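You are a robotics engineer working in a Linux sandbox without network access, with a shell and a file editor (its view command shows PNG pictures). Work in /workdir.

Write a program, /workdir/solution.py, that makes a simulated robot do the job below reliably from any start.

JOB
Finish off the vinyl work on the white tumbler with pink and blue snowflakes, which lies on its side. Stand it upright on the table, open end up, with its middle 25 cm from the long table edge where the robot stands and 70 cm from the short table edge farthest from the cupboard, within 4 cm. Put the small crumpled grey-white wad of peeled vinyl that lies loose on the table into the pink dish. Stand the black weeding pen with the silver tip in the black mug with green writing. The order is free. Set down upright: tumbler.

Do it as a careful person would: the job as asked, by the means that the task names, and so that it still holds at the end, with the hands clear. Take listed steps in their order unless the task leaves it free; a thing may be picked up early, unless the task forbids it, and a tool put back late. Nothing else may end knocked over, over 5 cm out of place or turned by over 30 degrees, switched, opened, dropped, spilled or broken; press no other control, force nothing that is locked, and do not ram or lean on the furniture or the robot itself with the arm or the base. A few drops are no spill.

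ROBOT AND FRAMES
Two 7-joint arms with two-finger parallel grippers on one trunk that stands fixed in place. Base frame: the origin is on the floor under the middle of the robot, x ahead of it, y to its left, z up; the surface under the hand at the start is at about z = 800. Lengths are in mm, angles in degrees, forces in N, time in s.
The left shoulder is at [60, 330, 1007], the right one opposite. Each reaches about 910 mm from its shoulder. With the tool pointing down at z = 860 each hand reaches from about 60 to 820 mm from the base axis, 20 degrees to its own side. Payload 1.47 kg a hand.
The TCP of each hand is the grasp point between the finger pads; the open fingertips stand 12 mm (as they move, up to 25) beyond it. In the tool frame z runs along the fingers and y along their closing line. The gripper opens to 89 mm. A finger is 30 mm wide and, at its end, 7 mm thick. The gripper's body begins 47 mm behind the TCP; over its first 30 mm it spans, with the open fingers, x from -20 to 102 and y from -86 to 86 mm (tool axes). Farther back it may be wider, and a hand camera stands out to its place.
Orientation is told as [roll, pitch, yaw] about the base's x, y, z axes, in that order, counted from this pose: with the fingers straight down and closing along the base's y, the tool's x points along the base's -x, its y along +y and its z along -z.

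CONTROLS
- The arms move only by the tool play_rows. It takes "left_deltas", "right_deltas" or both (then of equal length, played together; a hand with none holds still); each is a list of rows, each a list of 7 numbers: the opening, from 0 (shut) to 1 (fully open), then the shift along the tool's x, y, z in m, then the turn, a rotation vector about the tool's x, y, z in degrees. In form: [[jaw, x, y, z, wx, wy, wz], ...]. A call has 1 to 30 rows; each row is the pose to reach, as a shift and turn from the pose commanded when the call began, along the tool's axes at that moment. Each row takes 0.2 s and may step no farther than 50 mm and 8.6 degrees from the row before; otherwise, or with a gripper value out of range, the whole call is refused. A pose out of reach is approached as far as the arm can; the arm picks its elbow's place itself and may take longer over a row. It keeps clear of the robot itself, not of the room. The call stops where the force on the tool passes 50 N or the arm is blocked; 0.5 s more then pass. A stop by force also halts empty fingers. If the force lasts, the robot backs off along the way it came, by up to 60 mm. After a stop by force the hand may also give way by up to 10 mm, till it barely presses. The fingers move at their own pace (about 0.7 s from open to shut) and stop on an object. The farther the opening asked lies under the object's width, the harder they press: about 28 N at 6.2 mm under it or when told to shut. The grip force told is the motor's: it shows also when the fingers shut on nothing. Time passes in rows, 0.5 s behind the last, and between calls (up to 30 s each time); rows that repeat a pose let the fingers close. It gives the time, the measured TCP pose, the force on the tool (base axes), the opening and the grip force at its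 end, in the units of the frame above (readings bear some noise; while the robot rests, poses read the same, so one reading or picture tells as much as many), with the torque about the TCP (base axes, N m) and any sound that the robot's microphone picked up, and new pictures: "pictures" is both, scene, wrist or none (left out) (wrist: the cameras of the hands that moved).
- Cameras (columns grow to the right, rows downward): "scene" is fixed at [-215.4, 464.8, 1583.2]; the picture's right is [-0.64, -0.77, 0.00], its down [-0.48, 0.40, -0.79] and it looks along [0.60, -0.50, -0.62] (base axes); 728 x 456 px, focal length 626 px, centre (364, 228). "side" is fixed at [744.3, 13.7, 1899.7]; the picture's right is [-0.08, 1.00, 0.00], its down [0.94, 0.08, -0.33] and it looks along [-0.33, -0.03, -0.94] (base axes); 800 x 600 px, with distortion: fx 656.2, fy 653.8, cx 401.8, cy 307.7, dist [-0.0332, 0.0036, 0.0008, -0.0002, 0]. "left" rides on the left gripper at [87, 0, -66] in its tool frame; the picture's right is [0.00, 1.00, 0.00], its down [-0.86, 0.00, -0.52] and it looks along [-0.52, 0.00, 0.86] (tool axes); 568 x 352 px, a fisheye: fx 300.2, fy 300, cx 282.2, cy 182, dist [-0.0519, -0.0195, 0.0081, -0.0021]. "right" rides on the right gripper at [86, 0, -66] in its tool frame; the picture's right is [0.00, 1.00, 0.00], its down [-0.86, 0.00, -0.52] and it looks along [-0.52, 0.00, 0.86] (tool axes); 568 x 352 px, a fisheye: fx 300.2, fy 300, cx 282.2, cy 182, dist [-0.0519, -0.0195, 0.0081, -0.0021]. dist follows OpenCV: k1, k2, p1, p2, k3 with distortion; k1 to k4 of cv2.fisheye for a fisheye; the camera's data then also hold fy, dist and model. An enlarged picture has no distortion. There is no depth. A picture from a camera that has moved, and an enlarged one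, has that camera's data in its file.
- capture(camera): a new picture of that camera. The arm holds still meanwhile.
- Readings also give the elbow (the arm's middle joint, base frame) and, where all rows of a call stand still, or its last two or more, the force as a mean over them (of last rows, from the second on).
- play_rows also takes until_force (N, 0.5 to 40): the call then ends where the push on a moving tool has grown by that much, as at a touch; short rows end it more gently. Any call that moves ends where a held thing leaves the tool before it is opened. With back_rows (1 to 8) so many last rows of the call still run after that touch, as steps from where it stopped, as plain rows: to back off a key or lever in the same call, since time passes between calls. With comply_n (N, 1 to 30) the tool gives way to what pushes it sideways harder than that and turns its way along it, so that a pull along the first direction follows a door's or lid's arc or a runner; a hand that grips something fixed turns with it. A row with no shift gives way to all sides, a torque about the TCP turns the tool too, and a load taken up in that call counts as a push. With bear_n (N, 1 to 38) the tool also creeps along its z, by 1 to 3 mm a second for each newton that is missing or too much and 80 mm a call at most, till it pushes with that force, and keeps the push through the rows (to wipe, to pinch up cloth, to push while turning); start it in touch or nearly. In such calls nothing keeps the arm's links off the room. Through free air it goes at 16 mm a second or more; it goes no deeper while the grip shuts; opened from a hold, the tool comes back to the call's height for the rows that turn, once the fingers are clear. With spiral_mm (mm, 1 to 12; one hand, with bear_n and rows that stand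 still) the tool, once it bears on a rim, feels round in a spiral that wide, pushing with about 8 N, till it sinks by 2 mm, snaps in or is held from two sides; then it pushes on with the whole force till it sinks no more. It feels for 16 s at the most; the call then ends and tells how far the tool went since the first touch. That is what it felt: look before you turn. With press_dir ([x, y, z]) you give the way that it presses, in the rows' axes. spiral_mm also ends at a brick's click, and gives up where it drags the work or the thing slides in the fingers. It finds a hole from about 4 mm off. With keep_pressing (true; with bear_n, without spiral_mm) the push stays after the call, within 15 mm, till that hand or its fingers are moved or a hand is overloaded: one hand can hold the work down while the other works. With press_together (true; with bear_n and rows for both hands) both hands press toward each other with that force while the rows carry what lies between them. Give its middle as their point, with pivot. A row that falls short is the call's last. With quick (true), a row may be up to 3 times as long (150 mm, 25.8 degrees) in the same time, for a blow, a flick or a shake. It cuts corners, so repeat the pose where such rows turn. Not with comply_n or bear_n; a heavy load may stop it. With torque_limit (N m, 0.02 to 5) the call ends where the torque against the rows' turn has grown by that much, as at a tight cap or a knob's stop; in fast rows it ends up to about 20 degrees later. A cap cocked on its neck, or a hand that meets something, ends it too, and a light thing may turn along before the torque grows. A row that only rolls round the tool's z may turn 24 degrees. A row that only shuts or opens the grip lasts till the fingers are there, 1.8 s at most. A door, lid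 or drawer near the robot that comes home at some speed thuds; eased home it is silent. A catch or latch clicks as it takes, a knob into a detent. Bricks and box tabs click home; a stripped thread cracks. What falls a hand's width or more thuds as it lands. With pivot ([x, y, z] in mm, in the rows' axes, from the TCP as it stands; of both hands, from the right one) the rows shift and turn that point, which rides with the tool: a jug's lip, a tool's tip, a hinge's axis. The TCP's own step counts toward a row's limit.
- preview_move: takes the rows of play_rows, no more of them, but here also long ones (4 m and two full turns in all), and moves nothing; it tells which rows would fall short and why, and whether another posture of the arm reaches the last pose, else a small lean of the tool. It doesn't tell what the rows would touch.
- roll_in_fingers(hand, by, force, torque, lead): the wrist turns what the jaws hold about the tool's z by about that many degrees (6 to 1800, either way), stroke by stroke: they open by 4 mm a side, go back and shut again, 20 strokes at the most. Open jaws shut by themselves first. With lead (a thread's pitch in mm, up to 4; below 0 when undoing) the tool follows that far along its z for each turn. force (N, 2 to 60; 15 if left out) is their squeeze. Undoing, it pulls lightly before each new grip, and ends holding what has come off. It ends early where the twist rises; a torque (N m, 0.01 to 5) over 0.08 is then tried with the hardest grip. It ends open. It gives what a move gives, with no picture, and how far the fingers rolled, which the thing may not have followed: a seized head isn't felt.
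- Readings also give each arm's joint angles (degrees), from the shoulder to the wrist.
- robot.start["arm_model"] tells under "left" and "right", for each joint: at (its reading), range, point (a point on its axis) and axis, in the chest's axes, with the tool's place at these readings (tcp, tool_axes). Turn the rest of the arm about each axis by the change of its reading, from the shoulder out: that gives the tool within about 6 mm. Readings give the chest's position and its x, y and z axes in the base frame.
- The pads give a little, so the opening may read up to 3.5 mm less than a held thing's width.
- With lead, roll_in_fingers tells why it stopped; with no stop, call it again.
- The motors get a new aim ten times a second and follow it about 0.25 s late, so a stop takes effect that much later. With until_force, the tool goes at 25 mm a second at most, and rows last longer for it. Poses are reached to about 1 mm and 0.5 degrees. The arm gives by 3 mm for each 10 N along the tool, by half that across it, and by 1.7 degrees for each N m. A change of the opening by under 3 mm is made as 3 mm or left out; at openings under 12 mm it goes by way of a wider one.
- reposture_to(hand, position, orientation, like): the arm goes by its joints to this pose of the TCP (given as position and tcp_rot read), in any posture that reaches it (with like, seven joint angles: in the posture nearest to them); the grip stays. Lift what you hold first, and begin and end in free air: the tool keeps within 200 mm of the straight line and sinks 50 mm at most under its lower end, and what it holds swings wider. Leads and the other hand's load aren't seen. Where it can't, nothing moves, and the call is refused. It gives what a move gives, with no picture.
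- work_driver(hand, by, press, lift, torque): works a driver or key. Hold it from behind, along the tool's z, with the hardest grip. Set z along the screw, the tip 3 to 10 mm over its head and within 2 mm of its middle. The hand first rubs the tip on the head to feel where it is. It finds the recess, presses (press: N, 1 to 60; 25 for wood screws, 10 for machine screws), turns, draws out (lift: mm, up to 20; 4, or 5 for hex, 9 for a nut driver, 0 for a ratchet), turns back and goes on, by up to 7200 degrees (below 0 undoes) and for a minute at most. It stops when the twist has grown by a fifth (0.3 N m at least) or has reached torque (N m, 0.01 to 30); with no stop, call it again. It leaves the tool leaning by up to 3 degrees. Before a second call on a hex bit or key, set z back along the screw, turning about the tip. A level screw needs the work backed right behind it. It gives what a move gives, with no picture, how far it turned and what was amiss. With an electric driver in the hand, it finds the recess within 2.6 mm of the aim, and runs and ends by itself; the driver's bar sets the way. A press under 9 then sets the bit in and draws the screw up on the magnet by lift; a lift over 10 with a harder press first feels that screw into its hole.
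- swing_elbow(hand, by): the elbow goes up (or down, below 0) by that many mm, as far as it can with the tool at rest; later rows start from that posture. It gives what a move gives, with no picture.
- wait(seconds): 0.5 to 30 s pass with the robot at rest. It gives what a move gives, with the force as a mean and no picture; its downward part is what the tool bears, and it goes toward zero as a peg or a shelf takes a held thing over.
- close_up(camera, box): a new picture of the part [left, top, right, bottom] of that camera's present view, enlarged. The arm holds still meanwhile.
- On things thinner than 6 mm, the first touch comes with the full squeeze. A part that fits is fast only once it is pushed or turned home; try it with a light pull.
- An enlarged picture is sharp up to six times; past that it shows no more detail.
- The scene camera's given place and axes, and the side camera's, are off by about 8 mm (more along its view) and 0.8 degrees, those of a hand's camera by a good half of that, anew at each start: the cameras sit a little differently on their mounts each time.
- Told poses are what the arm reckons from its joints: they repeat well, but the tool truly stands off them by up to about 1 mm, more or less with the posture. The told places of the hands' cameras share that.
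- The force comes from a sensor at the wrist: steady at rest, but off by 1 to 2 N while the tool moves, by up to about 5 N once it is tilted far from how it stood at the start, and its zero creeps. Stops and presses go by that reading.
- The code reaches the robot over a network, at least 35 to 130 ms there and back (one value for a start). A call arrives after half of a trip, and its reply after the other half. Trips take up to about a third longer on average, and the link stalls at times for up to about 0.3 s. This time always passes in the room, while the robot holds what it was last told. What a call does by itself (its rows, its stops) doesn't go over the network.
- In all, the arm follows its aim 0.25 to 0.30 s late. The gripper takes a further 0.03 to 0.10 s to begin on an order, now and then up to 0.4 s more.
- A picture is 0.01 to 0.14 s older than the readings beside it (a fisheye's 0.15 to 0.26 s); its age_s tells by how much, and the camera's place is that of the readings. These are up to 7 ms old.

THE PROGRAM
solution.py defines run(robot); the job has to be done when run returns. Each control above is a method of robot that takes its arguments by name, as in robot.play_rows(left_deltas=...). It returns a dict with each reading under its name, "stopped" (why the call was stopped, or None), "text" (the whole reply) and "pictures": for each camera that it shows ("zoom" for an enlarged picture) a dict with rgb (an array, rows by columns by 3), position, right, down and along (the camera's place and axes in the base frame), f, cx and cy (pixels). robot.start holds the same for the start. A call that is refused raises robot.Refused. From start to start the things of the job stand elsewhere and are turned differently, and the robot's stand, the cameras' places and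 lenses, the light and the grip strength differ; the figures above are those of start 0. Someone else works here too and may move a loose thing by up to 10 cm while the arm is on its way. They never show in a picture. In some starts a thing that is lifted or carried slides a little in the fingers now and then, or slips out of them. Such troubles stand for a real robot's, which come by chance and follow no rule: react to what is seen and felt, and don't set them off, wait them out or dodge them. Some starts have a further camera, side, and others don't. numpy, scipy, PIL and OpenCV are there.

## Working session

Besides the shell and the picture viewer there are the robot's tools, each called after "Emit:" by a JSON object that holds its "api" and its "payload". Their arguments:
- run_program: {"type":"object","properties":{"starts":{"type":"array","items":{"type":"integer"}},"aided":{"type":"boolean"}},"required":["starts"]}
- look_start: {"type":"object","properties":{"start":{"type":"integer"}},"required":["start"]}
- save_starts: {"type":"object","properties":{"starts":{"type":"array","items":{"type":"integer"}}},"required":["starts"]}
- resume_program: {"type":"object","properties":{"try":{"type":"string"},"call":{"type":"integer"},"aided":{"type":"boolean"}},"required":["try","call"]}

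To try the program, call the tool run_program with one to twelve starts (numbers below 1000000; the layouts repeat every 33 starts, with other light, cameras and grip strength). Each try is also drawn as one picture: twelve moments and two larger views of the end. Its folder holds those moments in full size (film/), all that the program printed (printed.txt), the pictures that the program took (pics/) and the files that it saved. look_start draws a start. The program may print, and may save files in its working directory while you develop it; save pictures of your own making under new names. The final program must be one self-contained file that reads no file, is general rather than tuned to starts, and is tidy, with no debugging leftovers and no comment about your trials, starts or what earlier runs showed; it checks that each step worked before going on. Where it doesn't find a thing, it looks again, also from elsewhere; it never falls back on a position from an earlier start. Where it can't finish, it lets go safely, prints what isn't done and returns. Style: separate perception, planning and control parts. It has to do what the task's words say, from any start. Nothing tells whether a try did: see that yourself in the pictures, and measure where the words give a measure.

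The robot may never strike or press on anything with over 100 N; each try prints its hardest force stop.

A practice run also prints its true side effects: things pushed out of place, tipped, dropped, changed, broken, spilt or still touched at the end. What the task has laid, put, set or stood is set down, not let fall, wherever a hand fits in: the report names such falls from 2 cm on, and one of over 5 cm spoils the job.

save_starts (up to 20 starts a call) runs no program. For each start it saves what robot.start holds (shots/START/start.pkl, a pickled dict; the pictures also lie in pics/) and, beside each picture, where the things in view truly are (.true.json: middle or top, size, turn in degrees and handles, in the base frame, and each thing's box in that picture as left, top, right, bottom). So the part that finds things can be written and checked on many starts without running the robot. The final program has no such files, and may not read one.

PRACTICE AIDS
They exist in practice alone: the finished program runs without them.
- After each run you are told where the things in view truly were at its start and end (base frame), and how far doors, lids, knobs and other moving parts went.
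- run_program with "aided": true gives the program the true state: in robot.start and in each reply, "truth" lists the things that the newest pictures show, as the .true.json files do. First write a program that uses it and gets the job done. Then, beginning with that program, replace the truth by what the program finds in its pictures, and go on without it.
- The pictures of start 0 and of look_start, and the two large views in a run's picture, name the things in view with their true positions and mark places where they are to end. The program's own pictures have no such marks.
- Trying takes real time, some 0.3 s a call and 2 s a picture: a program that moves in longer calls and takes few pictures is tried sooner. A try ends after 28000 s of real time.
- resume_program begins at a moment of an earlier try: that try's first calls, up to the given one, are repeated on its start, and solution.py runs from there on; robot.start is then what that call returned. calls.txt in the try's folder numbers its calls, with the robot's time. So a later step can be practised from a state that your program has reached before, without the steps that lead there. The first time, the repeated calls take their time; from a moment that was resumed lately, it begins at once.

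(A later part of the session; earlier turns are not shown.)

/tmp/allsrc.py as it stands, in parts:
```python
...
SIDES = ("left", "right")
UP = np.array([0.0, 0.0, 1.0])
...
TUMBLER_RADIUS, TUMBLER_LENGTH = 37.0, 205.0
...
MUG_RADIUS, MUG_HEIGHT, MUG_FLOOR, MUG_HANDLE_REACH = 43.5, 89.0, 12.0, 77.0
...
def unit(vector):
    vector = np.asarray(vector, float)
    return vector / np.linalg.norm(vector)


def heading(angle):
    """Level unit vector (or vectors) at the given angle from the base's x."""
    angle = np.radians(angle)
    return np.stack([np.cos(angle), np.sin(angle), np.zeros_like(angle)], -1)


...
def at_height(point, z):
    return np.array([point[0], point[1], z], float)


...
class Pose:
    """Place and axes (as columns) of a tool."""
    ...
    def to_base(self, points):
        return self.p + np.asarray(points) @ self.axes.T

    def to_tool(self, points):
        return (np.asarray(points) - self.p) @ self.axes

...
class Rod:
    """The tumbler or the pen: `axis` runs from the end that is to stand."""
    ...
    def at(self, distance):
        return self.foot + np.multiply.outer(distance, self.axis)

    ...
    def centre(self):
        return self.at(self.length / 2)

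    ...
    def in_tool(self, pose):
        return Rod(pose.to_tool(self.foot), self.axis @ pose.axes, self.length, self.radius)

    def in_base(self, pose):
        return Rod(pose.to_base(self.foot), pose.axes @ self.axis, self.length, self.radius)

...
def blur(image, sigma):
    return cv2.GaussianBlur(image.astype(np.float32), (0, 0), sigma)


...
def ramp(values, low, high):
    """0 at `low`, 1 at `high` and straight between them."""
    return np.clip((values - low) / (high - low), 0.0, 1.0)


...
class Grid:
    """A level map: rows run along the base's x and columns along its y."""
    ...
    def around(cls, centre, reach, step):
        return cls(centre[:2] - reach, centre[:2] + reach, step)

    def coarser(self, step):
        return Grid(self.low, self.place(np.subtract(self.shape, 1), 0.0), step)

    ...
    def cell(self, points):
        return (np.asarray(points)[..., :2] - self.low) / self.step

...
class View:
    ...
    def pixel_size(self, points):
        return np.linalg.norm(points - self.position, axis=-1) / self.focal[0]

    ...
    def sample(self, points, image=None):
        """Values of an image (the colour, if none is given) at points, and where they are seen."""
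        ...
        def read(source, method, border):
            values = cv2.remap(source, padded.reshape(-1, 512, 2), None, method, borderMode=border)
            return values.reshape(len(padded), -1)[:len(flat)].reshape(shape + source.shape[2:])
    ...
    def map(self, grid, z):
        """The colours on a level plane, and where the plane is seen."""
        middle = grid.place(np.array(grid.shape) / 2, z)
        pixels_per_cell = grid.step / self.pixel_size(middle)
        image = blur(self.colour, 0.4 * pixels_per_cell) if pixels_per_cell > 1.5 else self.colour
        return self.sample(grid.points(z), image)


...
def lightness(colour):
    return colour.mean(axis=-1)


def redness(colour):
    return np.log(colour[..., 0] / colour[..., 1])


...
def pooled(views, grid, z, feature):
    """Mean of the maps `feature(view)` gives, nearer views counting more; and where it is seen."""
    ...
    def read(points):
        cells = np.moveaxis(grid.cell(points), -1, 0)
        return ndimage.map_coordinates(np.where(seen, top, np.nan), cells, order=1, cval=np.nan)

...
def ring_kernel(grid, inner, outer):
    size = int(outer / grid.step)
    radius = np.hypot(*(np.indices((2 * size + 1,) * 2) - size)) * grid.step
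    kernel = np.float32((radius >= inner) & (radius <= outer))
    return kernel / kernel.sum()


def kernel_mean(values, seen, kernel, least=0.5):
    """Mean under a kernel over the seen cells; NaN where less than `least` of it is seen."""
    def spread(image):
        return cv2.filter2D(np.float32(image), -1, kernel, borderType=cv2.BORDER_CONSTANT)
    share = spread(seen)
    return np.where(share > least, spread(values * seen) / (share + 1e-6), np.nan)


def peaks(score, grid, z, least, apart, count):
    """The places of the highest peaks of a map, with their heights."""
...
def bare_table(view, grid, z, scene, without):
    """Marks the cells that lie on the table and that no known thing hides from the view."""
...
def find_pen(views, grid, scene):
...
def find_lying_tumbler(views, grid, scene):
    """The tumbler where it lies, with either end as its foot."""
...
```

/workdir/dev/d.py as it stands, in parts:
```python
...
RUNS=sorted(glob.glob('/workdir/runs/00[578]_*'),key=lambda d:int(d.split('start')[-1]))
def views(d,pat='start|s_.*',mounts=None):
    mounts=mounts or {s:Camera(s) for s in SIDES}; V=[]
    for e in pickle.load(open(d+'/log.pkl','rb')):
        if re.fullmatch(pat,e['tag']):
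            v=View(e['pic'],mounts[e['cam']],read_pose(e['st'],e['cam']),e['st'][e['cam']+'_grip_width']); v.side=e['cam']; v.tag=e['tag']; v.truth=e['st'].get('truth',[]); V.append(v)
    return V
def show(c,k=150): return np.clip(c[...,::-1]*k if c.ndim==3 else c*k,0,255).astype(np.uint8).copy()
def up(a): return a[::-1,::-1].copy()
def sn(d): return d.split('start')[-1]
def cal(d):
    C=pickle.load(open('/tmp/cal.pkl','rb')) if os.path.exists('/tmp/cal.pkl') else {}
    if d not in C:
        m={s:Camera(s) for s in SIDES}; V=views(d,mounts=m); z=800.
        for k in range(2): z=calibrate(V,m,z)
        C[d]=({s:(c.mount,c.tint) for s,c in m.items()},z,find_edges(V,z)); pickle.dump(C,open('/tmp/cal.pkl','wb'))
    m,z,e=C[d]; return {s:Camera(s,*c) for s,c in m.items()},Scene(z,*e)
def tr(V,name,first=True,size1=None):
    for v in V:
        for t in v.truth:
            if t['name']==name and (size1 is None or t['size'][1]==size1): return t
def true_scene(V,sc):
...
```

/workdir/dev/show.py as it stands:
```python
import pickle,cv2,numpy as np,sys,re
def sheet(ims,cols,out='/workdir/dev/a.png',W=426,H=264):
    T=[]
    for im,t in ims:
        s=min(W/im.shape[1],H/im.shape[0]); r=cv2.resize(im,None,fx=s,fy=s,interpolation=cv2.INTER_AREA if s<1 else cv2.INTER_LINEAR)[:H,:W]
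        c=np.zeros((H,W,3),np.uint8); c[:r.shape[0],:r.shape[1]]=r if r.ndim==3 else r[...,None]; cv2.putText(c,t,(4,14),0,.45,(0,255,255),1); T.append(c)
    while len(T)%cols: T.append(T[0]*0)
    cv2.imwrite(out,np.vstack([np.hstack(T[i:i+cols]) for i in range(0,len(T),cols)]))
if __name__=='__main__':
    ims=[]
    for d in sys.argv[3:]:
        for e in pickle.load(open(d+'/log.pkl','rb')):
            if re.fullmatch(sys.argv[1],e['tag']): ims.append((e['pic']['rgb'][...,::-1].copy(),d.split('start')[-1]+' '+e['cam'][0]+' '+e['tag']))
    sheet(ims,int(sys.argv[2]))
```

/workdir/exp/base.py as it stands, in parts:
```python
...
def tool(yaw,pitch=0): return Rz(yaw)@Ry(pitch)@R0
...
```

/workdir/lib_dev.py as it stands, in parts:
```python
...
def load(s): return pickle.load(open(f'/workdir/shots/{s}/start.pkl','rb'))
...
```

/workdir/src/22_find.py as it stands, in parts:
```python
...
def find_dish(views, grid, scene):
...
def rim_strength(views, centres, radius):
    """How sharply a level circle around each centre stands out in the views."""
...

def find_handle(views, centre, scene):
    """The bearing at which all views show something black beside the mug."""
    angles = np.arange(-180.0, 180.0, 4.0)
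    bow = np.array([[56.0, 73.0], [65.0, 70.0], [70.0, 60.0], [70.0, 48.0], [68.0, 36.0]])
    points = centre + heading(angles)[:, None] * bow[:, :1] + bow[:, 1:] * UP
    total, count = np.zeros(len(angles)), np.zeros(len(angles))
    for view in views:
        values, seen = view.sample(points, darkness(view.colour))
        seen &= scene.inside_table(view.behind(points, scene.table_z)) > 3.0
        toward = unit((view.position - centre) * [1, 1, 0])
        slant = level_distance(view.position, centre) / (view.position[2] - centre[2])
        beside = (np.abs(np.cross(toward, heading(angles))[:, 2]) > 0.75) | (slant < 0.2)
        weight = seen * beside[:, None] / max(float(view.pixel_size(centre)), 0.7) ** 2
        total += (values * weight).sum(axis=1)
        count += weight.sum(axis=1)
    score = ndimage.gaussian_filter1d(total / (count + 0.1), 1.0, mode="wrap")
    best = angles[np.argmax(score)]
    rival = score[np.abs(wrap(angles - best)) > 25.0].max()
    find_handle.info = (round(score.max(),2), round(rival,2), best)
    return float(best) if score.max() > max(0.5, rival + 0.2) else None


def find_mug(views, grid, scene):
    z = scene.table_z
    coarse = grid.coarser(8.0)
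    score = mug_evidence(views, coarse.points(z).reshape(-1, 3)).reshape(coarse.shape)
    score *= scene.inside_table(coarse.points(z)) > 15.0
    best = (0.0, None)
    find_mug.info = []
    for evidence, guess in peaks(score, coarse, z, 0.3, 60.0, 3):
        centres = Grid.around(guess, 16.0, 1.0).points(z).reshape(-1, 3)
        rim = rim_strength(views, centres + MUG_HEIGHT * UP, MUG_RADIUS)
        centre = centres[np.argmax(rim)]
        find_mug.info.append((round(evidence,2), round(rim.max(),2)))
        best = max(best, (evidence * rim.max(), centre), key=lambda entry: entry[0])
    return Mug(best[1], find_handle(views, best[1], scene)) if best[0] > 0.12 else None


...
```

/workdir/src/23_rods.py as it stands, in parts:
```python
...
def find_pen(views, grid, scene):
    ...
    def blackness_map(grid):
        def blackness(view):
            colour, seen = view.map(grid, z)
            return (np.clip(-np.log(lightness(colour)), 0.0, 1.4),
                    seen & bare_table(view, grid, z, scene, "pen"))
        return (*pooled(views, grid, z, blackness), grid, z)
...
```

```bash
cd /workdir; cat > /tmp/m.py <<'E'
exec(open('/workdir/dev/d.py').read())
for d in RUNS:
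    last={}
    for e in pickle.load(open(d+'/log.pkl','rb')):
        for t in e['st'].get('truth',[]):
            if 'centre' not in t: continue
            n=t['name']+(str(t['size'][1]) if 'wad' in t['name'] else ''); c=np.array(t['centre'])
            own={'vinyl wad17':'wad_','weeding pen':'pen_','snowflake tumbler':'tumbler_'}.get(n,'zz')
            if n in('vinyl wad17','weeding pen','snowflake tumbler','scrap dish','steel mug') and n in last and np.linalg.norm(c-last[n][0])>6 and not (re.match(own+'(lift|over|down|open|away|inhand|check)',e['tag']) or e['tag'] in('lost','turned','lost2')):
                print(sn(d),n,last[n][1],'->',e['tag'],last[n][0],c-last[n][0],'hands before',[int(np.linalg.norm(np.array(last[n][2][h+'_position'])-last[n][0])) for h in SIDES],'after',[int(np.linalg.norm(np.array(e['st'][h+'_position'])-last[n][0])) for h in SIDES])
            last[n]=(c,e['tag'],e['st'])
E
python3 /tmp/m.py
```

```text
10 snowflake tumbler tumbler_hover -> tumbler_at [638. 113. 837.] [39. 87.  0.] hands before [534, 831] after [8, 830]
10 snowflake tumbler tumbler_at -> tumbler_closed [678. 200. 837.] [ -6. -13.   0.] hands before [69, 920] after [70, 920]
```

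```bash
cd /workdir; grep -c MOVED runs/00[578]*/trace.txt | grep -v ':0'; for r in 007_start3 007_start8; do awk '/===== wad/{f=1} f{print} /shot wad_at/{exit}' runs/$r/trace.txt | sed -E "s/\('(tumbler|ap dish|ing pen|eel mug)[^)]*\),? ?//g" | cut -c1-150; done; awk '/shot tumbler_hover/{f=1} f{print} /shot tumbler_closed/{exit}' runs/008_start10/trace.txt | sed -E "s/\('(nyl wad|ap dish|ing pen|eel mug)[^)]*\),? ?//g" | cut -c1-170 | head -20
```

```text
runs/007_start3/trace.txt:1
runs/007_start8/trace.txt:1
runs/008_start10/trace.txt:1
===== wad
   35.6 play l 5 [340.3, 600.2, 1140.9] F [-0.2, 0.0, -0.3] w 88.9 0.1 
   39.4 play r 15 [402.2, 45.5, 999.5] F [-1.1, -0.5, -0.7] w 88.9 0.1 
shot dish right [('nyl wad', [302.0, -59.0, 806.0], -76.0, 0), ('nyl wad', [413.0, 95.0, 811.0], 40.0, 0)]
   41.9 play r 7 [308.9, -52.5, 989.6] F [-0.1, 0.2, 0.2] w 88.9 0.2 
shot wad right [('nyl wad', [302.0, -59.0, 806.0], -76.0, 0), ('nyl wad', [413.0, 95.0, 811.0], 40.0, 0)]
   45.7 play r 4 [309.9, -51.2, 1110.2] F [-0.1, 0.1, 0.1] w 88.9 0.0 
   48.2 repo r 0 [339.7, -600.8, 1140.5] F [-0.1, 0.3, 0.3] w 88.9 0.0 
   50.1 play r 6 [340.0, -599.0, 1139.8] F [-0.1, 0.4, 0.1] w 88.9 0.1 
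   52.0 play l 6 [340.5, 600.4, 1141.2] F [-0.3, -0.1, 0.1] w 88.9 0.0 
   55.3 repo l 0 [286.7, -35.0, 1110.0] F [-0.4, 0.3, 0.1] w 88.9 0.1 
   57.1 play l 6 [302.1, -60.0, 891.9] F [-0.3, -0.1, 0.3] w 88.9 0.1 
   58.8 play l 3 [301.9, -59.9, 891.9] F [-0.3, 0.1, 0.0] w 38.2 0.0 
shot wad_hover left [('nyl wad', [352.0, -120.0, 806.0], -72.0, 0), ('nyl wad', [413.0, 95.0, 811.0], 40.0, 0)]
MOVED
   63.0 play l 7 [352.3, -120.6, 891.9] F [-0.2, 0.1, 0.1] w 38.2 0.1 
   64.3 play l 3 [352.4, -119.6, 892.4] F [-0.1, 0.1, 0.0] w 38.2 0.1 
shot wad_hover left [('nyl wad', [352.0, -120.0, 806.0], -72.0, 0), ('nyl wad', [413.0, 95.0, 811.0], 40.0, 0)]
   67.5 play l 8 [351.6, -120.3, 830.6] F [0.0, -0.2, 0.0] w 38.2 0.0 
   70.7 play l 17 [352.0, -120.4, 824.9] F [0.0, -0.3, 0.6] w 38.2 0.1 stopped in row 13 (left hand): the force on the tool changed by as much as was 
touch at -1.8500000000000227
   71.5 play l 1 [351.7, -120.1, 826.3] F [0.4, 0.1, 0.2] w 38.2 0.0 
shot wad_at left [('nyl wad', [352.0, -120.0, 806.0], -72.0, 0), ('nyl wad', [413.0, 95.0, 811.0], 40.0, 0)]
===== wad
   32.7 play l 5 [339.3, 599.1, 1139.9] F [0.0, -0.3, 0.1] w 88.9 0.1 
   37.5 play r 20 [448.2, -12.3, 997.9] F [0.6, 0.7, 0.2] w 88.9 0.1 
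shot dish right [('nyl wad', [246.0, 270.0, 806.0], 12.0, 0), ('nyl wad', [459.0, 42.0, 811.0], 69.0, 0)]
   40.7 play r 8 [262.2, 232.3, 983.7] F [0.9, 0.4, 0.6] w 88.9 0.1 
shot wad right [('nyl wad', [246.0, 270.0, 806.0], 12.0, 0), ('nyl wad', [459.0, 42.0, 811.0], 69.0, 0)]
   46.1 play r 12 [254.4, 247.7, 946.1] F [0.5, 0.1, 0.4] w 88.9 0.1 
TRAVEL STOP fell short
   47.7 play r 3 [254.5, 248.0, 946.1] F [0.6, 0.3, 0.2] w 38.0 0.1 
shot wad_hover right [('nyl wad', [246.0, 270.0, 806.0], 12.0, 0), ('nyl wad', [459.0, 42.0, 811.0], 69.0, 0)]
   54.3 play r 30 [247.1, 268.3, 842.2] F [0.1, 0.1, 0.2] w 38.0 0.1 
   55.5 play r 3 [246.7, 270.5, 831.8] F [0.4, -0.3, 0.3] w 38.0 0.0 
   59.2 play r 19 [245.4, 270.4, 823.9] F [0.0, -0.4, 0.3] w 38.0 0.1 stopped in row 16 (right hand): the force on the tool changed by as much as was 
touch at -2.8500000000000227
   60.0 play r 1 [245.3, 270.2, 824.9] F [0.4, -0.3, 0.1] w 38.0 0.0 
shot wad_at right [('nyl wad', [254.0, 188.0, 806.0], 8.0, 0), ('nyl wad', [459.0, 42.0, 811.0], 69.0, 0)]
shot tumbler_hover left [('tumbler', [638.0, 113.0, 837.0], -112.0, 90), ]
   195.8 play l 30 [423.9, -71.9, 944.5] F [-0.5, 0.3, 0.8] w 88.8 0.0  the right upper arm leant on something, up to 8 N
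   206.1 play l 30 [599.1, 71.5, 863.3] F [-0.3, -0.8, 2.6] w 88.8 0.0 
   209.3 play l 8 [645.1, 109.9, 841.0] F [-0.2, 0.0, -0.3] w 88.8 0.0 
shot tumbler_at left [('tumbler', [677.0, 200.0, 837.0], -107.0, 90), ]
MOVED LATE
   210.7 play l 3 [653.6, 107.3, 926.7] F [-0.2, 0.4, -0.4] w 88.8 0.1 
NO ROUTE left [691.7 195.5 926.7]
   213.0 play l 3 [653.7, 107.4, 926.7] F [0.0, 0.5, -0.4] w 88.8 0.1 
shot tumbler_hover left [('tumbler', [677.0, 199.0, 837.0], -107.0, 90), ]
   216.6 play l 16 [668.7, 151.8, 886.7] F [-0.7, 0.3, 1.8] w 89.3 0.7 stopped in row 10 (left hand): the force on the tool changed by as much as was asked; the commanded
shot tumbler_at left [('tumbler', [678.0, 200.0, 837.0], -107.0, 90), ]
   217.7 play l 1 [668.7, 151.1, 887.4] F [1.0, 0.0, 3.2] w 82.8 0.9 
   218.9 play l 1 [668.8, 151.2, 887.0] F [0.3, 0.0, 2.6] w 79.7 0.6 
   219.9 play l 1 [669.1, 151.2, 886.9] F [-0.7, 0.4, 3.1] w 76.3 1.3 
   220.9 play l 1 [669.0, 151.1, 887.7] F [0.3, 0.1, 2.9] w 72.5 1.1 
   221.7 play l 1 [668.9, 151.0, 887.3] F [0.3, -0.2, 2.9] w 69.6 0.7 
   222.8 play l 1 [669.0, 151.1, 887.3] F [0.5, -0.4, 2.6] w 65.5 0.4 
   224.2 play l 1 [668.4, 150.7, 887.1] F [1.1, -0.7, 2.4] w 61.9 0.1 
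   225.2 play l 1 [668.5, 151.1, 887.1] F [0.7, -0.2, 2.7] w 59.3 1.0 
```

```bash
cd /workdir; python3 dev/show.py 'tumbler_(hover|closed|over|away|check|check_z)' 6 runs/008_start6 runs/008_start11 runs/008_start13 ; python3 - <<'E'
import cv2
a=cv2.imread('/workdir/dev/a.png'); cv2.imwrite('/workdir/dev/a.png',cv2.resize(a,None,fx=.65,fy=.65,interpolation=cv2.INTER_AREA))
E
```

```text
(no output)
```

View /workdir/dev/a.png

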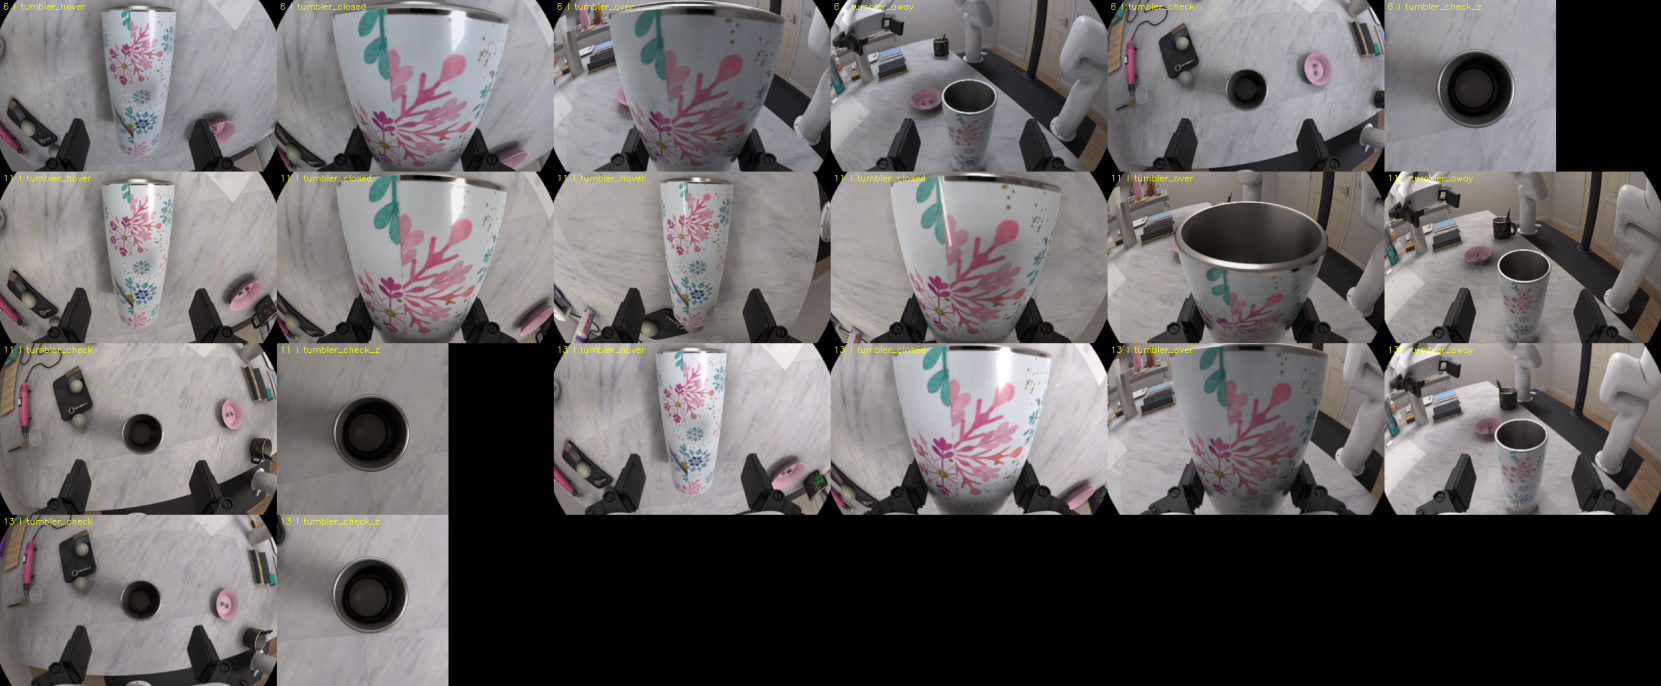

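```bash
cd /workdir; cat > /tmp/m.py <<'E'
exec(open('/workdir/dev/d.py').read())
for d in RUNS:
    o=[]
    for e in pickle.load(open(d+'/log.pkl','rb')):
        if e['tag'] in('tumbler_down','tumbler_open','tumbler_check'):
            t=[t for t in e['st']['truth'] if t['name']=='snowflake tumbler']
            if t: t=t[0]; o.append(f"{e['tag'][8:]} z{t['foot_top_z']} t{t['tilt']}"+(f" F{e['st'][e['cam']+'_ft_force'][2]}" if 'check' not in e['tag'] else ''))
    print(sn(d),*o)
E
python3 /tmp/m.py; cat runs/008_start13/calls.txt | sed -n '146,156p' | cut -c1-120
```

```text
0 down z[800.0, 1007.0] t2 F0.7 open z[800.0, 1005.0] t0 F0.6 check z[800.0, 1005.0] t0
1 down z[800.0, 1006.0] t0 F0.9 open z[800.0, 1005.0] t0 F2.9 check z[800.0, 1005.0] t0
2
3 down z[800.0, 1007.0] t2 F-0.2 open z[800.0, 1005.0] t0 F0.1 check z[800.0, 1005.0] t0
4 down z[803.0, 1009.0] t0 F-4.0 open z[800.0, 1005.0] t0 F-1.4 check z[800.0, 1005.0] t0
5 down z[800.0, 1005.0] t0 F-0.4 open z[800.0, 1005.0] t0 F-0.3 check z[800.0, 1005.0] t0
6 down z[800.0, 1005.0] t0 F-0.5 open z[800.0, 1006.0] t0 F-0.7 check z[800.0, 1006.0] t0
7 down z[801.0, 1006.0] t0 F0.0 open z[801.0, 1006.0] t0 F-0.2 check z[801.0, 1006.0] t0
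8 down z[801.0, 1006.0] t0 F-2.9 open z[800.0, 1005.0] t0 F-0.5 check z[800.0, 1005.0] t0
9 down z[801.0, 1006.0] t0 F1.2 open z[801.0, 1006.0] t0 F0.9 check z[801.0, 1006.0] t0
10 down z[800.0, 1005.0] t0 F0.4 open z[800.0, 1005.0] t0 F0.5 check z[800.0, 1005.0] t0
11 down z[800.0, 1007.0] t2 F0.3 open z[800.0, 1005.0] t0 F0.1 check z[800.0, 1005.0] t0
12 down z[800.0, 1005.0] t0 F0.2 open z[800.0, 1005.0] t0 F0.1 check z[800.0, 1005.0] t0
13 down z[800.0, 1005.0] t0 F-1.0 open z[800.0, 1005.0] t0 F-0.7 check z[800.0, 1005.0] t0
14 down z[804.0, 1009.0] t0 F-2.8 open z[800.0, 1005.0] t0 F0.0 check z[800.0, 1005.0] t0
15
16 down z[800.0, 1009.0] t3 F1.0 open z[800.0, 1005.0] t0 F0.0 check z[800.0, 1005.0] t0
146 216.1 s play_rows
147 216.2 s capture
148 216.3 s close_up
149 217.3 s play_rows
150 222.0 s play_rows
151 223.1 s wait
152 223.2 s capture
153 224.6 s play_rows
154 224.8 s capture
155 228.2 s play_rows
156 228.3 s capture
```

```bash
cd /workdir; cat > src/25_checks.py <<'E'
def facing_wall(tumbler, view):
    """Points of the tumbler's wall that the view sees squarely."""
    toward = view.position - tumbler.foot
    toward = unit(toward - (toward @ tumbler.axis) * tumbler.axis)
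    ring = heading(np.arange(-45.0, 46.0, 5.0))[:, :2] @ [toward, np.cross(tumbler.axis, toward)]
    along = tumbler.at(np.arange(20.0, tumbler.length - 10.0, 3.0))
    points = (along[:, None] + tumbler.radius * ring).reshape(-1, 3)
    return points[view.sample(points)[1]]


def print_likeness(first, points, second, places):
    """How alike the print is at `points` in one view and at each set of `places` in another."""
    def read(view, where):
        size = float(np.median(view.pixel_size(np.reshape(where, (-1, 3))[::17])))
        values, seen = view.sample(where, blur(redness(view.colour), max(0.6, 1.6 / size)))
        return np.clip(values, -0.3, 0.3), seen
    wanted, _ = read(first, points)
    values, seen = read(second, places)
    share = seen / (seen.sum(axis=-1, keepdims=True) + 1e-6)
    wanted, values = (v - (v * share).sum(axis=-1, keepdims=True) for v in (wanted, values))
    spreads = [(v ** 2 * share).sum(axis=-1) + 1e-4 for v in (wanted, values)]
    likeness = (wanted * values * share).sum(axis=-1) / np.sqrt(spreads[0] * spreads[1])
    return likeness * ramp(seen.mean(axis=-1), 0.2, 0.4)


def tumbler_is_unmoved(before, now, tumbler):
    points = facing_wall(tumbler, now)
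    points = points[before.sample(points)[1]]
    if len(points) < 100:
        return False
    shifts = Grid.around(np.zeros(2), 6.0, 1.5).points(0.0).reshape(-1, 1, 3)
    tumbler_is_unmoved.info = print_likeness(before, points, now, points + shifts).max()
    return print_likeness(before, points, now, points + shifts).max() > 0.55


def tumbler_in_hand(gripped, now, held):
    """The held tumbler in the tool's frame after any slide since the view `gripped`, or None."""
    points = facing_wall(held.in_base(gripped.tool), gripped)[::2]
    local = gripped.tool.to_tool(points)
    best = np.zeros(3)
    for step, counts in ((3.0, (9, 14, 6)), (0.75, (4, 4, 4))):
        slides = best + step * np.array(list(itertools.product(*(range(-n, n + 1) for n in counts))))
        turns = Rotation.from_euler("y", slides[:, :1], degrees=True).as_matrix()
        shifts = np.c_[slides[:, 1], np.zeros(len(slides)), slides[:, 2]]
        places = now.tool.to_base(local @ turns.transpose(0, 2, 1) + shifts[:, None])
        likeness = print_likeness(gripped, points, now, places)
        k = np.argmax(likeness)
        best = slides[k]
    tumbler_in_hand.info = (likeness[k], best)
    return held.in_base(Pose(shifts[k], turns[k])) if likeness[k] > 0.6 else None


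def find_standing_tumbler(views, grid, scene):
    """The tumbler where it stands with its dark mouth up."""
    z, grid = scene.table_z + TUMBLER_LENGTH, grid.coarser(2.0)

    def dark(view):
        colour, seen = view.map(grid, z)
        return ramp(lightness(colour), 0.7, 0.45), seen
    values, seen = pooled(views, grid, z, dark)
    score = (kernel_mean(values, seen, ring_kernel(grid, 0.0, TUMBLER_RADIUS - 5.0), 0.8)
             - kernel_mean(values, seen, ring_kernel(grid, TUMBLER_RADIUS, TUMBLER_RADIUS + 10.0)))
    found = peaks(score, grid, z, 0.6, 100.0, 1)
    find_standing_tumbler.info = np.nanmax(score)
    if not found:
        return None
    return Rod(at_height(found[0][1], scene.table_z), UP, TUMBLER_LENGTH, TUMBLER_RADIUS)


def pen_end_error(view, pen):
    """How far beyond its expected place the pen's rear end shows; None where no pen shows."""
    along = np.arange(pen.length - 60.0, pen.length + 30.0, 0.5)
    line = pen.at(along)
    aside = unit(np.cross(pen.axis, view.position - pen.at(pen.length)))
    light = np.array([np.log(lightness(view.sample(line + offset * aside)[0]))
                      for offset in (-1.5, 0.0, 1.5)]).mean(axis=0)
    steps = np.convolve(light, np.r_[np.ones(16), -np.ones(16)] / 16, "valid")
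    pen_end_error.info = steps.max()
    if steps.max() < 0.5:
        return None
    return along[np.argmax(steps) + 16] - pen.length


def pen_is_in_mug(view, mug):
    """Whether a view from above shows the black pen against the mug's light inside."""
    grid = Grid.around(mug.centre, MUG_RADIUS, 0.5)
    z = mug.centre[2] + MUG_HEIGHT
    colour, seen = view.map(grid, z)
    seen &= np.linalg.norm((grid.points(z) - mug.centre)[..., :2], axis=-1) < MUG_RADIUS - 6.0
    light = np.log(lightness(colour))
    patches = kernel_mean(light, seen, ring_kernel(grid, 0.0, 4.0), 0.9)
    pen_is_in_mug.info = (np.exp(np.nanmin(patches)), np.exp(np.nanmedian(patches)))
    return bool(np.nanmin(patches) < np.nanmedian(patches) - 0.9)
E
cat > /tmp/t.py <<'E'
exec(open('/workdir/dev/d.py').read())
from multiprocessing import Pool
def f(d):
    m,sc=cal(d); V=views(d,'.*',m); o=[sn(d)]
    top=None
    for v in V:
        if v.tag=='tumbler_z':
            top=v; rod=find_lying_tumbler([v],Grid.around(np.array(tr([v],'snowflake tumbler')['centre']),150,2.),sc)
        if v.tag in('tumbler_hover','tumbler_at') and top and rod:
            tumbler_is_unmoved.info=-1; tumbler_is_unmoved(top,v,rod); a=tumbler_is_unmoved.info
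            o.append(f'{v.tag[8]}{a:.2f}')
        if v.tag=='tumbler_closed' and rod: g=v; held=rod.in_tool(v.tool)
        if v.tag in('tumbler_over','tumbler_down') and rod:
            t=time.time(); tumbler_in_hand(g,v,held); o.append(f'{v.tag[8]} {tumbler_in_hand.info[0]:.2f} {tumbler_in_hand.info[1].round()}')
        if v.tag in('tumbler_check','tumbler_away'):
            c=np.array(tr([v],'snowflake tumbler')['centre']); r=find_standing_tumbler([v],Grid.around(c,150,2.),sc); o.append(f'S{v.tag[8]} {find_standing_tumbler.info:.2f} {r and (r.foot-c)[:2].round()}')
    return ' '.join(o)
for l in Pool(8).map(f,RUNS): print(l)
E
nproc; time python3 /tmp/t.py
```

```text
2
0 h0.91 a0.64 o 0.93 [ 1.  1. -2.] d 0.93 [ 0.  1. -3.] Sa 0.95 [2. 6.] Sc 0.98 [-2.  0.]
1 h0.92 a0.84 o 0.96 [-1. -2. -2.] d 0.97 [-2. -3. -2.] Sa 0.63 [ 0. -6.] Sc 0.99 [-2.  0.]
2 h0.92 a0.84 o 0.59 [30. 27. 20.]
3 h0.93 a0.82 o 0.96 [ 0. -3. -1.] d 0.97 [ 2. -1.  2.] Sa 0.87 [2. 4.] Sc 0.99 [-2.  0.]
4 h0.94 a0.85 o 0.97 [-1. -2. -1.] d 0.97 [0. 2. 0.] Sa 0.80 [ 0. 10.] Sc 0.98 [2. 0.]
5 h0.92 a0.81 o 0.97 [1. 0. 1.] d 0.96 [-1. -2. -1.] Sa 0.91 [2. 4.] Sc 0.98 [-2.  0.]
6 h0.91 a0.84 o 0.94 [ 0. -2.  0.] d 0.95 [ 0. -2.  0.] Sa 0.85 [  94. -130.] Sc 0.98 [-2. -2.]
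7 h0.92 a0.90 o 0.96 [ 2. -1.  2.] d 0.97 [ 0. -1.  0.] Sa 0.67 [ -4. -12.] Sc 0.99 [-2.  0.]
8 h0.93 a0.91 o 0.97 [-1. -2. -1.] d 0.97 [-1. -2. -2.] Sa 0.84 [ 0. 10.] Sc 0.99 [-2.  0.]
9 h0.93 a0.85 o 0.93 [ 1. -1.  0.] d 0.94 [2. 2. 1.] Sa 0.81 [0. 4.] Sc 0.99 [ 0. -2.]
10 h0.92 a0.77 o 0.97 [-2. -2. -3.] d 0.97 [-4. -2. -6.] Sa 0.90 [0. 8.] Sc 0.99 [-2.  0.]
11 h0.93 a0.87 h0.95 a0.92 o 0.76 [  8. -18.  10.] d 0.76 [  8. -16.   9.] Sa 0.86 [  96. -132.] Sc 0.99 [0. 0.]
12 h0.94 a0.86 h0.95 a0.84 o 0.95 [-4. -4. -4.] d 0.95 [-3. -4. -3.] Sa 0.93 [0. 2.] Sc 0.99 [0. 0.]
13 h0.93 a0.86 o 0.97 [ 0. -1.  1.] d 0.97 [1. 0. 1.] Sa 0.82 [  92. -120.] Sc 0.99 [-4.  0.]
14 h0.91 a0.80 h0.93 a0.90 o 0.95 [2. 1. 0.] d 0.94 [-1.  2. -2.] Sa 0.67 [ -72. -122.] Sc 1.00 [0. 0.]
15 h0.92 a0.92 o 0.35 [-22.   1. -15.]
16 h0.92 a0.88 h0.94 a0.85 o 0.98 [-1. -2. -2.] d 0.96 [ 0. -8. -3.] Sa 0.95 [2. 4.] Sc 0.98 [0. 2.]
real	0m31.130s
user	0m52.367s
sys	0m7.013s
```

```bash
cd /workdir; python3 - <<'E'
p='src/25_checks.py'; s=open(p).read()
s=s.replace("""        k = np.argmax(likeness)
""","""        k = np.argmax(likeness - 0.004 * np.linalg.norm(slides * [1.0, 0.5, 1.0], axis=1))
""").replace("likeness[k] > 0.6 ","likeness[k] > 0.65 ").replace("(3.0, (9, 14, 6)), (0.75, (4, 4, 4))","(3.0, (9, 14, 5)), (0.75, (4, 4, 4))")
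s=s.replace("""        return ramp(lightness(colour), 0.7, 0.45), seen
""","""        return (ramp(lightness(colour), 0.7, 0.45),
                seen & bare_table(view, grid, z, scene, "tumbler"))
""")
open(p,'w').write(s)
E
cat > /tmp/t.py <<'E'
exec(open('/workdir/dev/d.py').read())
from multiprocessing import Pool
def f(d):
    m,sc=cal(d); V=views(d,'.*',m); o=[sn(d)]; true_scene(V,sc); pen=None
    for v in V:
        if v.tag=='pen_z':
            t=time.time(); pen=find_pen([v],Grid.around(np.array(tr([v],'weeding pen')['centre']),40,1.),sc); o.append(f'z {find_pen.info[0]:.2f}/{find_pen.info[1]:.2f} {time.time()-t:.1f}s')
        if v.tag=='pen_hover' and pen:
            p=find_pen([v],Grid.around(pen.centre,100,1.),sc); o.append(f'h {find_pen.info[0]:.2f} {p and (p.centre-pen.centre)[:2].round()}')
        if v.tag in('pen_hover','pen_at') and pen:
            e=pen_end_error(v,pen); o.append(f'{v.tag[4]} {e} {pen_end_error.info:.1f}')
        if v.tag=='pen_closed' and pen: held=pen.in_tool(v.tool)
        if v.tag in('pen_closed','pen_lift','pen_over') and pen:
            e=pen_end_error(v,held.in_base(v.tool)); o.append(f'{v.tag[4]} {e} {pen_end_error.info:.1f}')
        if v.tag in('mug_z','pen_check_z'):
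            r=pen_is_in_mug(v,sc.mug); o.append(f'{v.tag[0]}M {int(r)} {np.array(pen_is_in_mug.info)}')
    return ' '.join(o)
for l in Pool(2).map(f,RUNS): print(l)
E
time python3 /tmp/t.py
```

```text
0 mM 0 [0.6  0.96] z 0.89/0.80 0.9s h 0.91 [ 4. -1.] h 5.0 1.0 a 5.5 0.9 c -17.0 0.9 l -0.5 1.1 o -17.5 1.4 pM 1 [0.17 0.74]
1 mM 0 [0.36 0.71] z 0.88/0.78 0.8s h 0.89 [ 3. -1.] h 4.5 0.9 a 5.5 0.9 c 5.5 1.0 l 20.5 1.1 o 22.0 0.5
2 mM 0 [0.53 0.86] z 0.63/0.58 0.8s h 0.92 [ 3. -1.] h 4.0 0.9 a 4.0 1.0 c -19.5 0.9 l -3.0 1.4 o -5.0 1.7 pM 1 [0.18 0.8 ]
3 mM 0 [0.62 0.99] z 0.87/0.79 0.8s h 0.92 [3. 0.] h 4.0 1.0 a 4.5 1.1 c -16.5 1.1 l -16.5 1.2 o -3.0 1.1 pM 1 [0.14 0.75]
4 mM 0 [0.37 0.64] z 0.84/0.77 0.8s h 0.91 [0. 1.] h 1.5 1.0 a 2.0 1.0 c 2.0 1.0 l -3.5 1.1 o 0.0 1.2 pM 1 [0.18 0.84]
5 mM 0 [0.35 0.62] z 0.83/0.76 0.8s h 0.92 [-2. -1.] h -1.5 1.1 a -2.0 0.9 c -20.0 1.5 l -19.5 1.5 o -21.5 1.6 pM 1 [0.09 0.72]
6 mM 0 [0.46 0.75] z 0.83/0.76 0.9s h 0.90 [2. 1.] h 3.0 1.0 a 4.0 1.0 c 3.0 1.0 l -3.0 1.3 o 1.0 1.1 pM 1 [0.16 0.72]
7 mM 0 [0.35 0.69] z 0.88/0.79 0.8s h 0.92 [ 2. -2.] h 3.0 1.0 a 2.5 1.1 c -17.0 1.5 l -16.5 1.3 o -17.0 1.2 pM 1 [0.2  0.92]
8 mM 0 [0.38 0.72] z 0.63/0.58 0.7s h 0.92 [2. 0.] h 3.0 1.0 a 4.0 1.0 c -19.5 1.1 l 1.5 1.2 o -4.5 1.6 pM 1 [0.11 0.65]
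9 mM 0 [0.56 0.91] z 0.84/0.78 0.8s h 0.92 [3. 0.] h 3.5 1.0 a 4.0 1.0 c -17.0 1.1 l -1.0 1.1 o 0.5 1.2 pM 1 [0.15 0.76]
10 mM 0 [0.29 0.58] z 0.66/0.61 0.8s h 0.92 [ 2. -1.] h 3.0 1.0 a 4.0 1.1 c 4.0 1.0 l -1.5 1.0 o -2.5 1.2 pM 1 [0.11 0.44]
11 mM 0 [0.29 0.55] z 0.62/0.58 0.8s h 0.91 [1. 0.] h 1.0 1.0 a 2.5 1.0 c -20.5 1.0 l 21.0 0.6 o None 0.5 mM 0 [0.3  0.55] z 0.77/0.74 0.9s h 0.76 [ 6. -2.] h 4.5 0.6 a None 0.4 c None 0.2 l None 0.1 o None 0.4 pM 1 [0.19 0.77]
12 mM 0 [0.5  0.78] z 0.87/0.79 0.8s h 0.92 [ 2. -1.] h 2.5 1.0 a -1.5 1.3 c -16.0 1.1 l -3.5 1.2 o -14.0 1.4 pM 1 [0.17 0.86]
13 mM 0 [0.5  0.81] z 0.87/0.79 0.8s h 0.91 [5. 0.] h 5.5 0.9 a 18.0 0.9 c -14.0 1.3 l -13.0 1.3 o -2.5 1.5 pM 1 [0.15 0.81]
14 mM 0 [0.3  0.55] z 0.85/0.79 0.9s h 0.91 [ 0. -1.] h 0.5 0.9 a -5.0 1.0 c -18.0 1.1 l -13.0 1.3 o -14.5 1.5 pM 1 [0.14 0.79]
15 mM 0 [0.56 0.92] z 0.88/0.79 0.9s h 0.91 [ 6. -1.] h 7.0 0.9 a 5.5 0.8 c -8.0 0.9 l None 0.5 o -17.0 0.9
16 mM 0 [0.32 0.63] z 0.65/0.59 0.9s h 0.92 [2. 1.] h 2.5 0.9 a 4.0 0.9 c 3.5 1.0 l -1.5 1.2 o -3.0 1.5 pM 1 [0.14 0.84]
real	0m29.418s
user	0m50.185s
sys	0m3.279s
```

```bash
cd /workdir; python3 - <<'E'
import re
def sub(p,a,b,n=1):
    s=open(p).read(); assert s.count(a)>=1,(p,a); open(p,'w').write(s.replace(a,b) if n==0 else s.replace(a,b,n))
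p='src/25_checks.py'
sub(p,"""    pen_end_error.info = steps.max()
    if steps.max() < 0.5:
        return None
    return along[np.argmax(steps) + 16] - pen.length
""","""    crests = np.flatnonzero((steps > 0.55) & (steps == ndimage.maximum_filter1d(steps, 13)))
    return along[crests[-1] + 16] - pen.length if len(crests) else None
""")
sub(p,"np.nanmedian(patches) - 0.9","np.nanmedian(patches) - 1.0")
sub(p,"    tumbler_is_unmoved.info = print_likeness(before, points, now, points + shifts).max()\n","")
sub(p,"> 0.55\n\n\ndef tumbler_in_hand","> 0.5\n\n\ndef tumbler_in_hand")
p='src/22_find.py'
sub(p,"""def find_handle(views""","""def fit_rim(views, guess):
    \"\"\"The mug's place near a guess, by its rim, and how sharply the rim shows.\"\"\"
    centres = Grid.around(guess, 16.0, 1.0).points(guess[2]).reshape(-1, 3)
    strength = rim_strength(views, centres + MUG_HEIGHT * UP, MUG_RADIUS)
    return centres[np.argmax(strength)], strength.max()


def find_handle(views""")
sub(p,"""        centres = Grid.around(guess, 16.0, 1.0).points(z).reshape(-1, 3)
        rim = rim_strength(views, centres + MUG_HEIGHT * UP, MUG_RADIUS)
        centre = centres[np.argmax(rim)]
        find_mug.info.append((round(evidence,2), round(rim.max(),2)))
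        best = max(best, (evidence * rim.max(), centre), key=lambda entry: entry[0])
""","""        centre, rim = fit_rim(views, guess)
        find_mug.info.append((round(evidence,2), round(rim,2)))
        best = max(best, (evidence * rim, centre), key=lambda entry: entry[0])
""")
p='src/23_rods.py'
sub(p,"""            return (np.clip(-np.log(lightness(colour)), 0.0, 1.4),
""","""            return (np.clip(-np.log(colour.max(axis=-1)), 0.0, 1.4),
""")
E
cat > /tmp/t.py <<'E'
exec(open('/workdir/dev/d.py').read())
from multiprocessing import Pool
def f(d):
    m,sc=cal(d); V=views(d,'.*',m); o=[sn(d)]; true_scene(V,sc); pen=None; true=sc.pen
    S=[v for v in V if re.fullmatch('start|s_.*',v.tag)]
    p=find_pen(S,G,sc); o.append(f'S {find_pen.info[0]:.2f} {p and (p.centre-true.centre)[:2].round()}')
    sc.wad=true; p=find_pen(S,G,sc); sc.wad=None; o.append(f'F {find_pen.info[0]:.2f} {find_pen.info[2]:.2f}')
    for v in V:
        if v.tag=='pen_z':
            pen=find_pen([v],Grid.around(np.array(tr([v],'weeding pen')['centre']),120,1.),sc); o.append(f'z {find_pen.info[0]:.2f}/{find_pen.info[1]:.2f} c{find_pen.info[2]:.2f} {pen.axis@true.axis:.0f}')
        if v.tag in('pen_hover','pen_at') and pen:
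            e=pen_end_error(v,pen); o.append(f'{v.tag[4]} {e}')
        if v.tag=='pen_closed' and pen: held=pen.in_tool(v.tool)
        if v.tag in('pen_closed','pen_lift') and pen:
            e=pen_end_error(v,held.in_base(v.tool)); o.append(f'{v.tag[4]} {e}')
        if v.tag=='wad_over':
            x=find_dish([v],Grid.around(sc.dish.centre,170,1.5),sc); o.append(f'D {find_dish.info[0]} {x and (x.centre-sc.dish.centre)[:2].round()}')
        if v.tag=='pen_check_z':
            c,s=fit_rim([v],sc.mug.centre); o.append(f'R {s:.2f} {(c-sc.mug.centre)[:2].round()}')
        if v.tag=='mug' and '008' in d:
            x=find_mug([v],Grid.around(sc.mug.centre,200,2),sc); o.append(f'M {find_mug.info[0]} {x and (x.centre-sc.mug.centre)[:2].round()}')
    return ' '.join(o).replace('np.float64','')
for l in Pool(2).map(f,RUNS): print(l)
E
time python3 /tmp/t.py
```

```text
0 S 0.92 [-2.  2.] F 0.75 0.61 D 0.94 [ 1. -2.] z 0.89/0.80 c1.00 1 h 5.0 a 5.5 c 6.5 l -0.5 R 0.60 [0. 3.]
1 S 0.92 [-2.  1.] F 0.77 0.83 D 0.84 [-0. -0.] z 0.87/0.78 c1.03 1 h 4.5 a 5.5 c 5.5 l 20.5
2 S 0.92 [-0.  1.] F 0.75 0.70 D 0.89 [ 1. -2.] z 0.87/0.81 c1.01 1 h 3.5 a 3.5 c 2.5 l -4.5 R 0.72 [0. 1.]
3 S 0.92 [-2.  2.] F 0.75 0.61 D 0.85 [-0. -0.] z 0.87/0.79 c1.00 1 h 4.5 a 5.0 c 4.0 l -2.0 R 0.59 [-2. -1.]
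4 S 0.92 [-2.  2.] F 0.79 0.76 D 0.0 None D 0.91 [-0. -0.] M (0.66, (0.48)) [-1.  0.] z 0.85/0.77 c1.02 1 h 1.5 a 3.0 c 2.5 l -3.5 R 0.47 [-1. -1.]
5 S 0.92 [-2.  1.] F 0.80 0.86 D 0.93 [-0.  1.] z 0.85/0.77 c1.01 1 h -0.5 a -1.0 c -2.0 l -5.5 R 0.57 [-1.  1.]
6 S 0.91 [-2.  1.] F 0.79 0.65 D 0.93 [-0. -2.] M (0.62, (0.65)) [ 0. -2.] z 0.85/0.77 c0.99 1 h 3.0 a 4.5 c 3.5 l -2.5 R 0.50 [0. 1.]
7 S 0.90 [0. 2.] F 0.75 0.69 D 0.9 [ 1. -0.] z 0.88/0.79 c1.09 1 h 3.0 a 2.5 c 3.0 l -1.5 R 0.60 [0. 1.]
8 S 0.89 [-0.  2.] F 0.76 0.64 D 0.89 [2. 1.] z 0.86/0.79 c1.02 1 h 3.0 a 4.0 c 2.5 l 1.5 R 0.43 [-2.  1.]
9 S 0.91 [-0.  0.] F 0.75 0.68 D 0.84 [ 1. -2.] z 0.87/0.78 c1.01 1 h 3.0 a 4.0 c 4.0 l -1.5 R 0.55 [1. 1.]
10 S 0.92 [-2.  2.] F 0.76 0.71 D 0.87 [-0. -0.] M (0.52, (0.79)) [0. 1.] z 0.87/0.79 c1.04 1 h 3.0 a 4.0 c 4.0 l 3.5 R 0.53 [-4.  0.]
11 S 0.92 [-2.  2.] F 0.76 0.67 D 0.91 [-0. -0.] M (0.63, (0.66)) [ 0. -1.] z 0.85/0.79 c1.03 1 h 1.5 a 2.0 c 1.5 l 22.0 M (0.61, (0.66)) [ 0. -1.] z 0.87/0.83 c1.12 1 h 4.5 a None c None l None R 0.59 [-1.  0.]
12 S 0.92 [-2.  2.] F 0.77 0.70 D 0.88 [ 1. -0.] M (0.59, (0.38)) [-1. -2.] z 0.87/0.79 c1.00 1 h 3.5 a 3.5 c 2.5 l -1.5 R 0.66 [0. 0.]
13 S 0.92 [-0.  1.] F 0.77 0.71 D 0.81 [1. 1.] M (0.63, (0.57)) [ 0. -3.] z 0.88/0.79 c0.98 1 h 5.5 a 18.0 c 18.0 l 1.5 R 0.54 [-2.  1.]
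14 S 0.91 [-2.  3.] F 0.78 0.74 D 0.88 [ 1. -0.] M (0.59, (0.75)) [ 1. -0.] z 0.87/0.79 c1.04 1 h 1.5 a 1.0 c 1.0 l -3.5 R 0.57 [0. 0.]
15 S 0.92 [-2.  1.] F 0.74 0.63 D 0.9 [-2. -0.] z 0.88/0.79 c1.07 1 h 7.0 a 5.5 c 6.5 l None
16 S 0.92 [-0.  2.] F 0.78 0.78 D 0.87 [ 1. -0.] M (0.59, (0.57)) [ 1. -1.] z 0.85/0.78 c1.06 1 h 2.5 a 4.0 c 3.5 l 2.5 R 0.63 [1. 1.]
real	1m49.825s
user	3m7.448s
sys	0m3.333s
```

```bash
cd /workdir; cat > /tmp/t.py <<'E'
exec(open('/workdir/dev/d.py').read())
ims=[]
for d in RUNS[3:7]:
    m,sc=cal(d); S=views(d,mounts=m); true_scene(S,sc); sc.wad=sc.pen
    for k in range(2):
        p=find_pen(S,G,sc); print(sn(d),p and p.centre,find_pen.info)
        if p is None: break
        g=Grid.around(p.centre,110,1.); v=min([v for v in S if v.sample(p.centre[None])[1][0]],key=lambda v:v.pixel_size(p.centre)); im=show(v.map(g,806)[0])
        cv2.line(im,*[tuple(np.int32(g.cell(p.at(s))[::-1]).tolist()) for s in(0,137)],(0,255,0),1); ims.append((up(im),sn(d))); sc.tumbler=p
sheet(ims,8,W=200,H=200)
E
python3 /tmp/t.py
```

```text
3 [ 759.   -510.    806.53] (0.7475115060806274, 0.7234331965446472, 0.6126558780670166)
3 [ 469.   -433.    806.53] (0.740482747554779, 0.7165094614028931, 0.6512594819068909)
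4 [ 724.   -562.    800.83] (0.788187563419342, 0.7829408645629883, 0.762468695640564)
4 [ 802.   -558.    800.83] (0.7763574719429016, 0.771122395992279, 0.4051401913166046)
5 [ 726.   -561.    805.55] (0.8006283044815063, 0.76273113489151, 0.8611811995506287)
5 [ 800.   -556.    805.55] (0.7930197715759277, 0.7473511099815369, 0.3876616358757019)
6 [ 726.   -560.    808.77] (0.7876259684562683, 0.7771620154380798, 0.6460818648338318)
6 [ 467.   -483.    808.77] (0.7276607155799866, 0.7090644240379333, 0.553805947303772)
```

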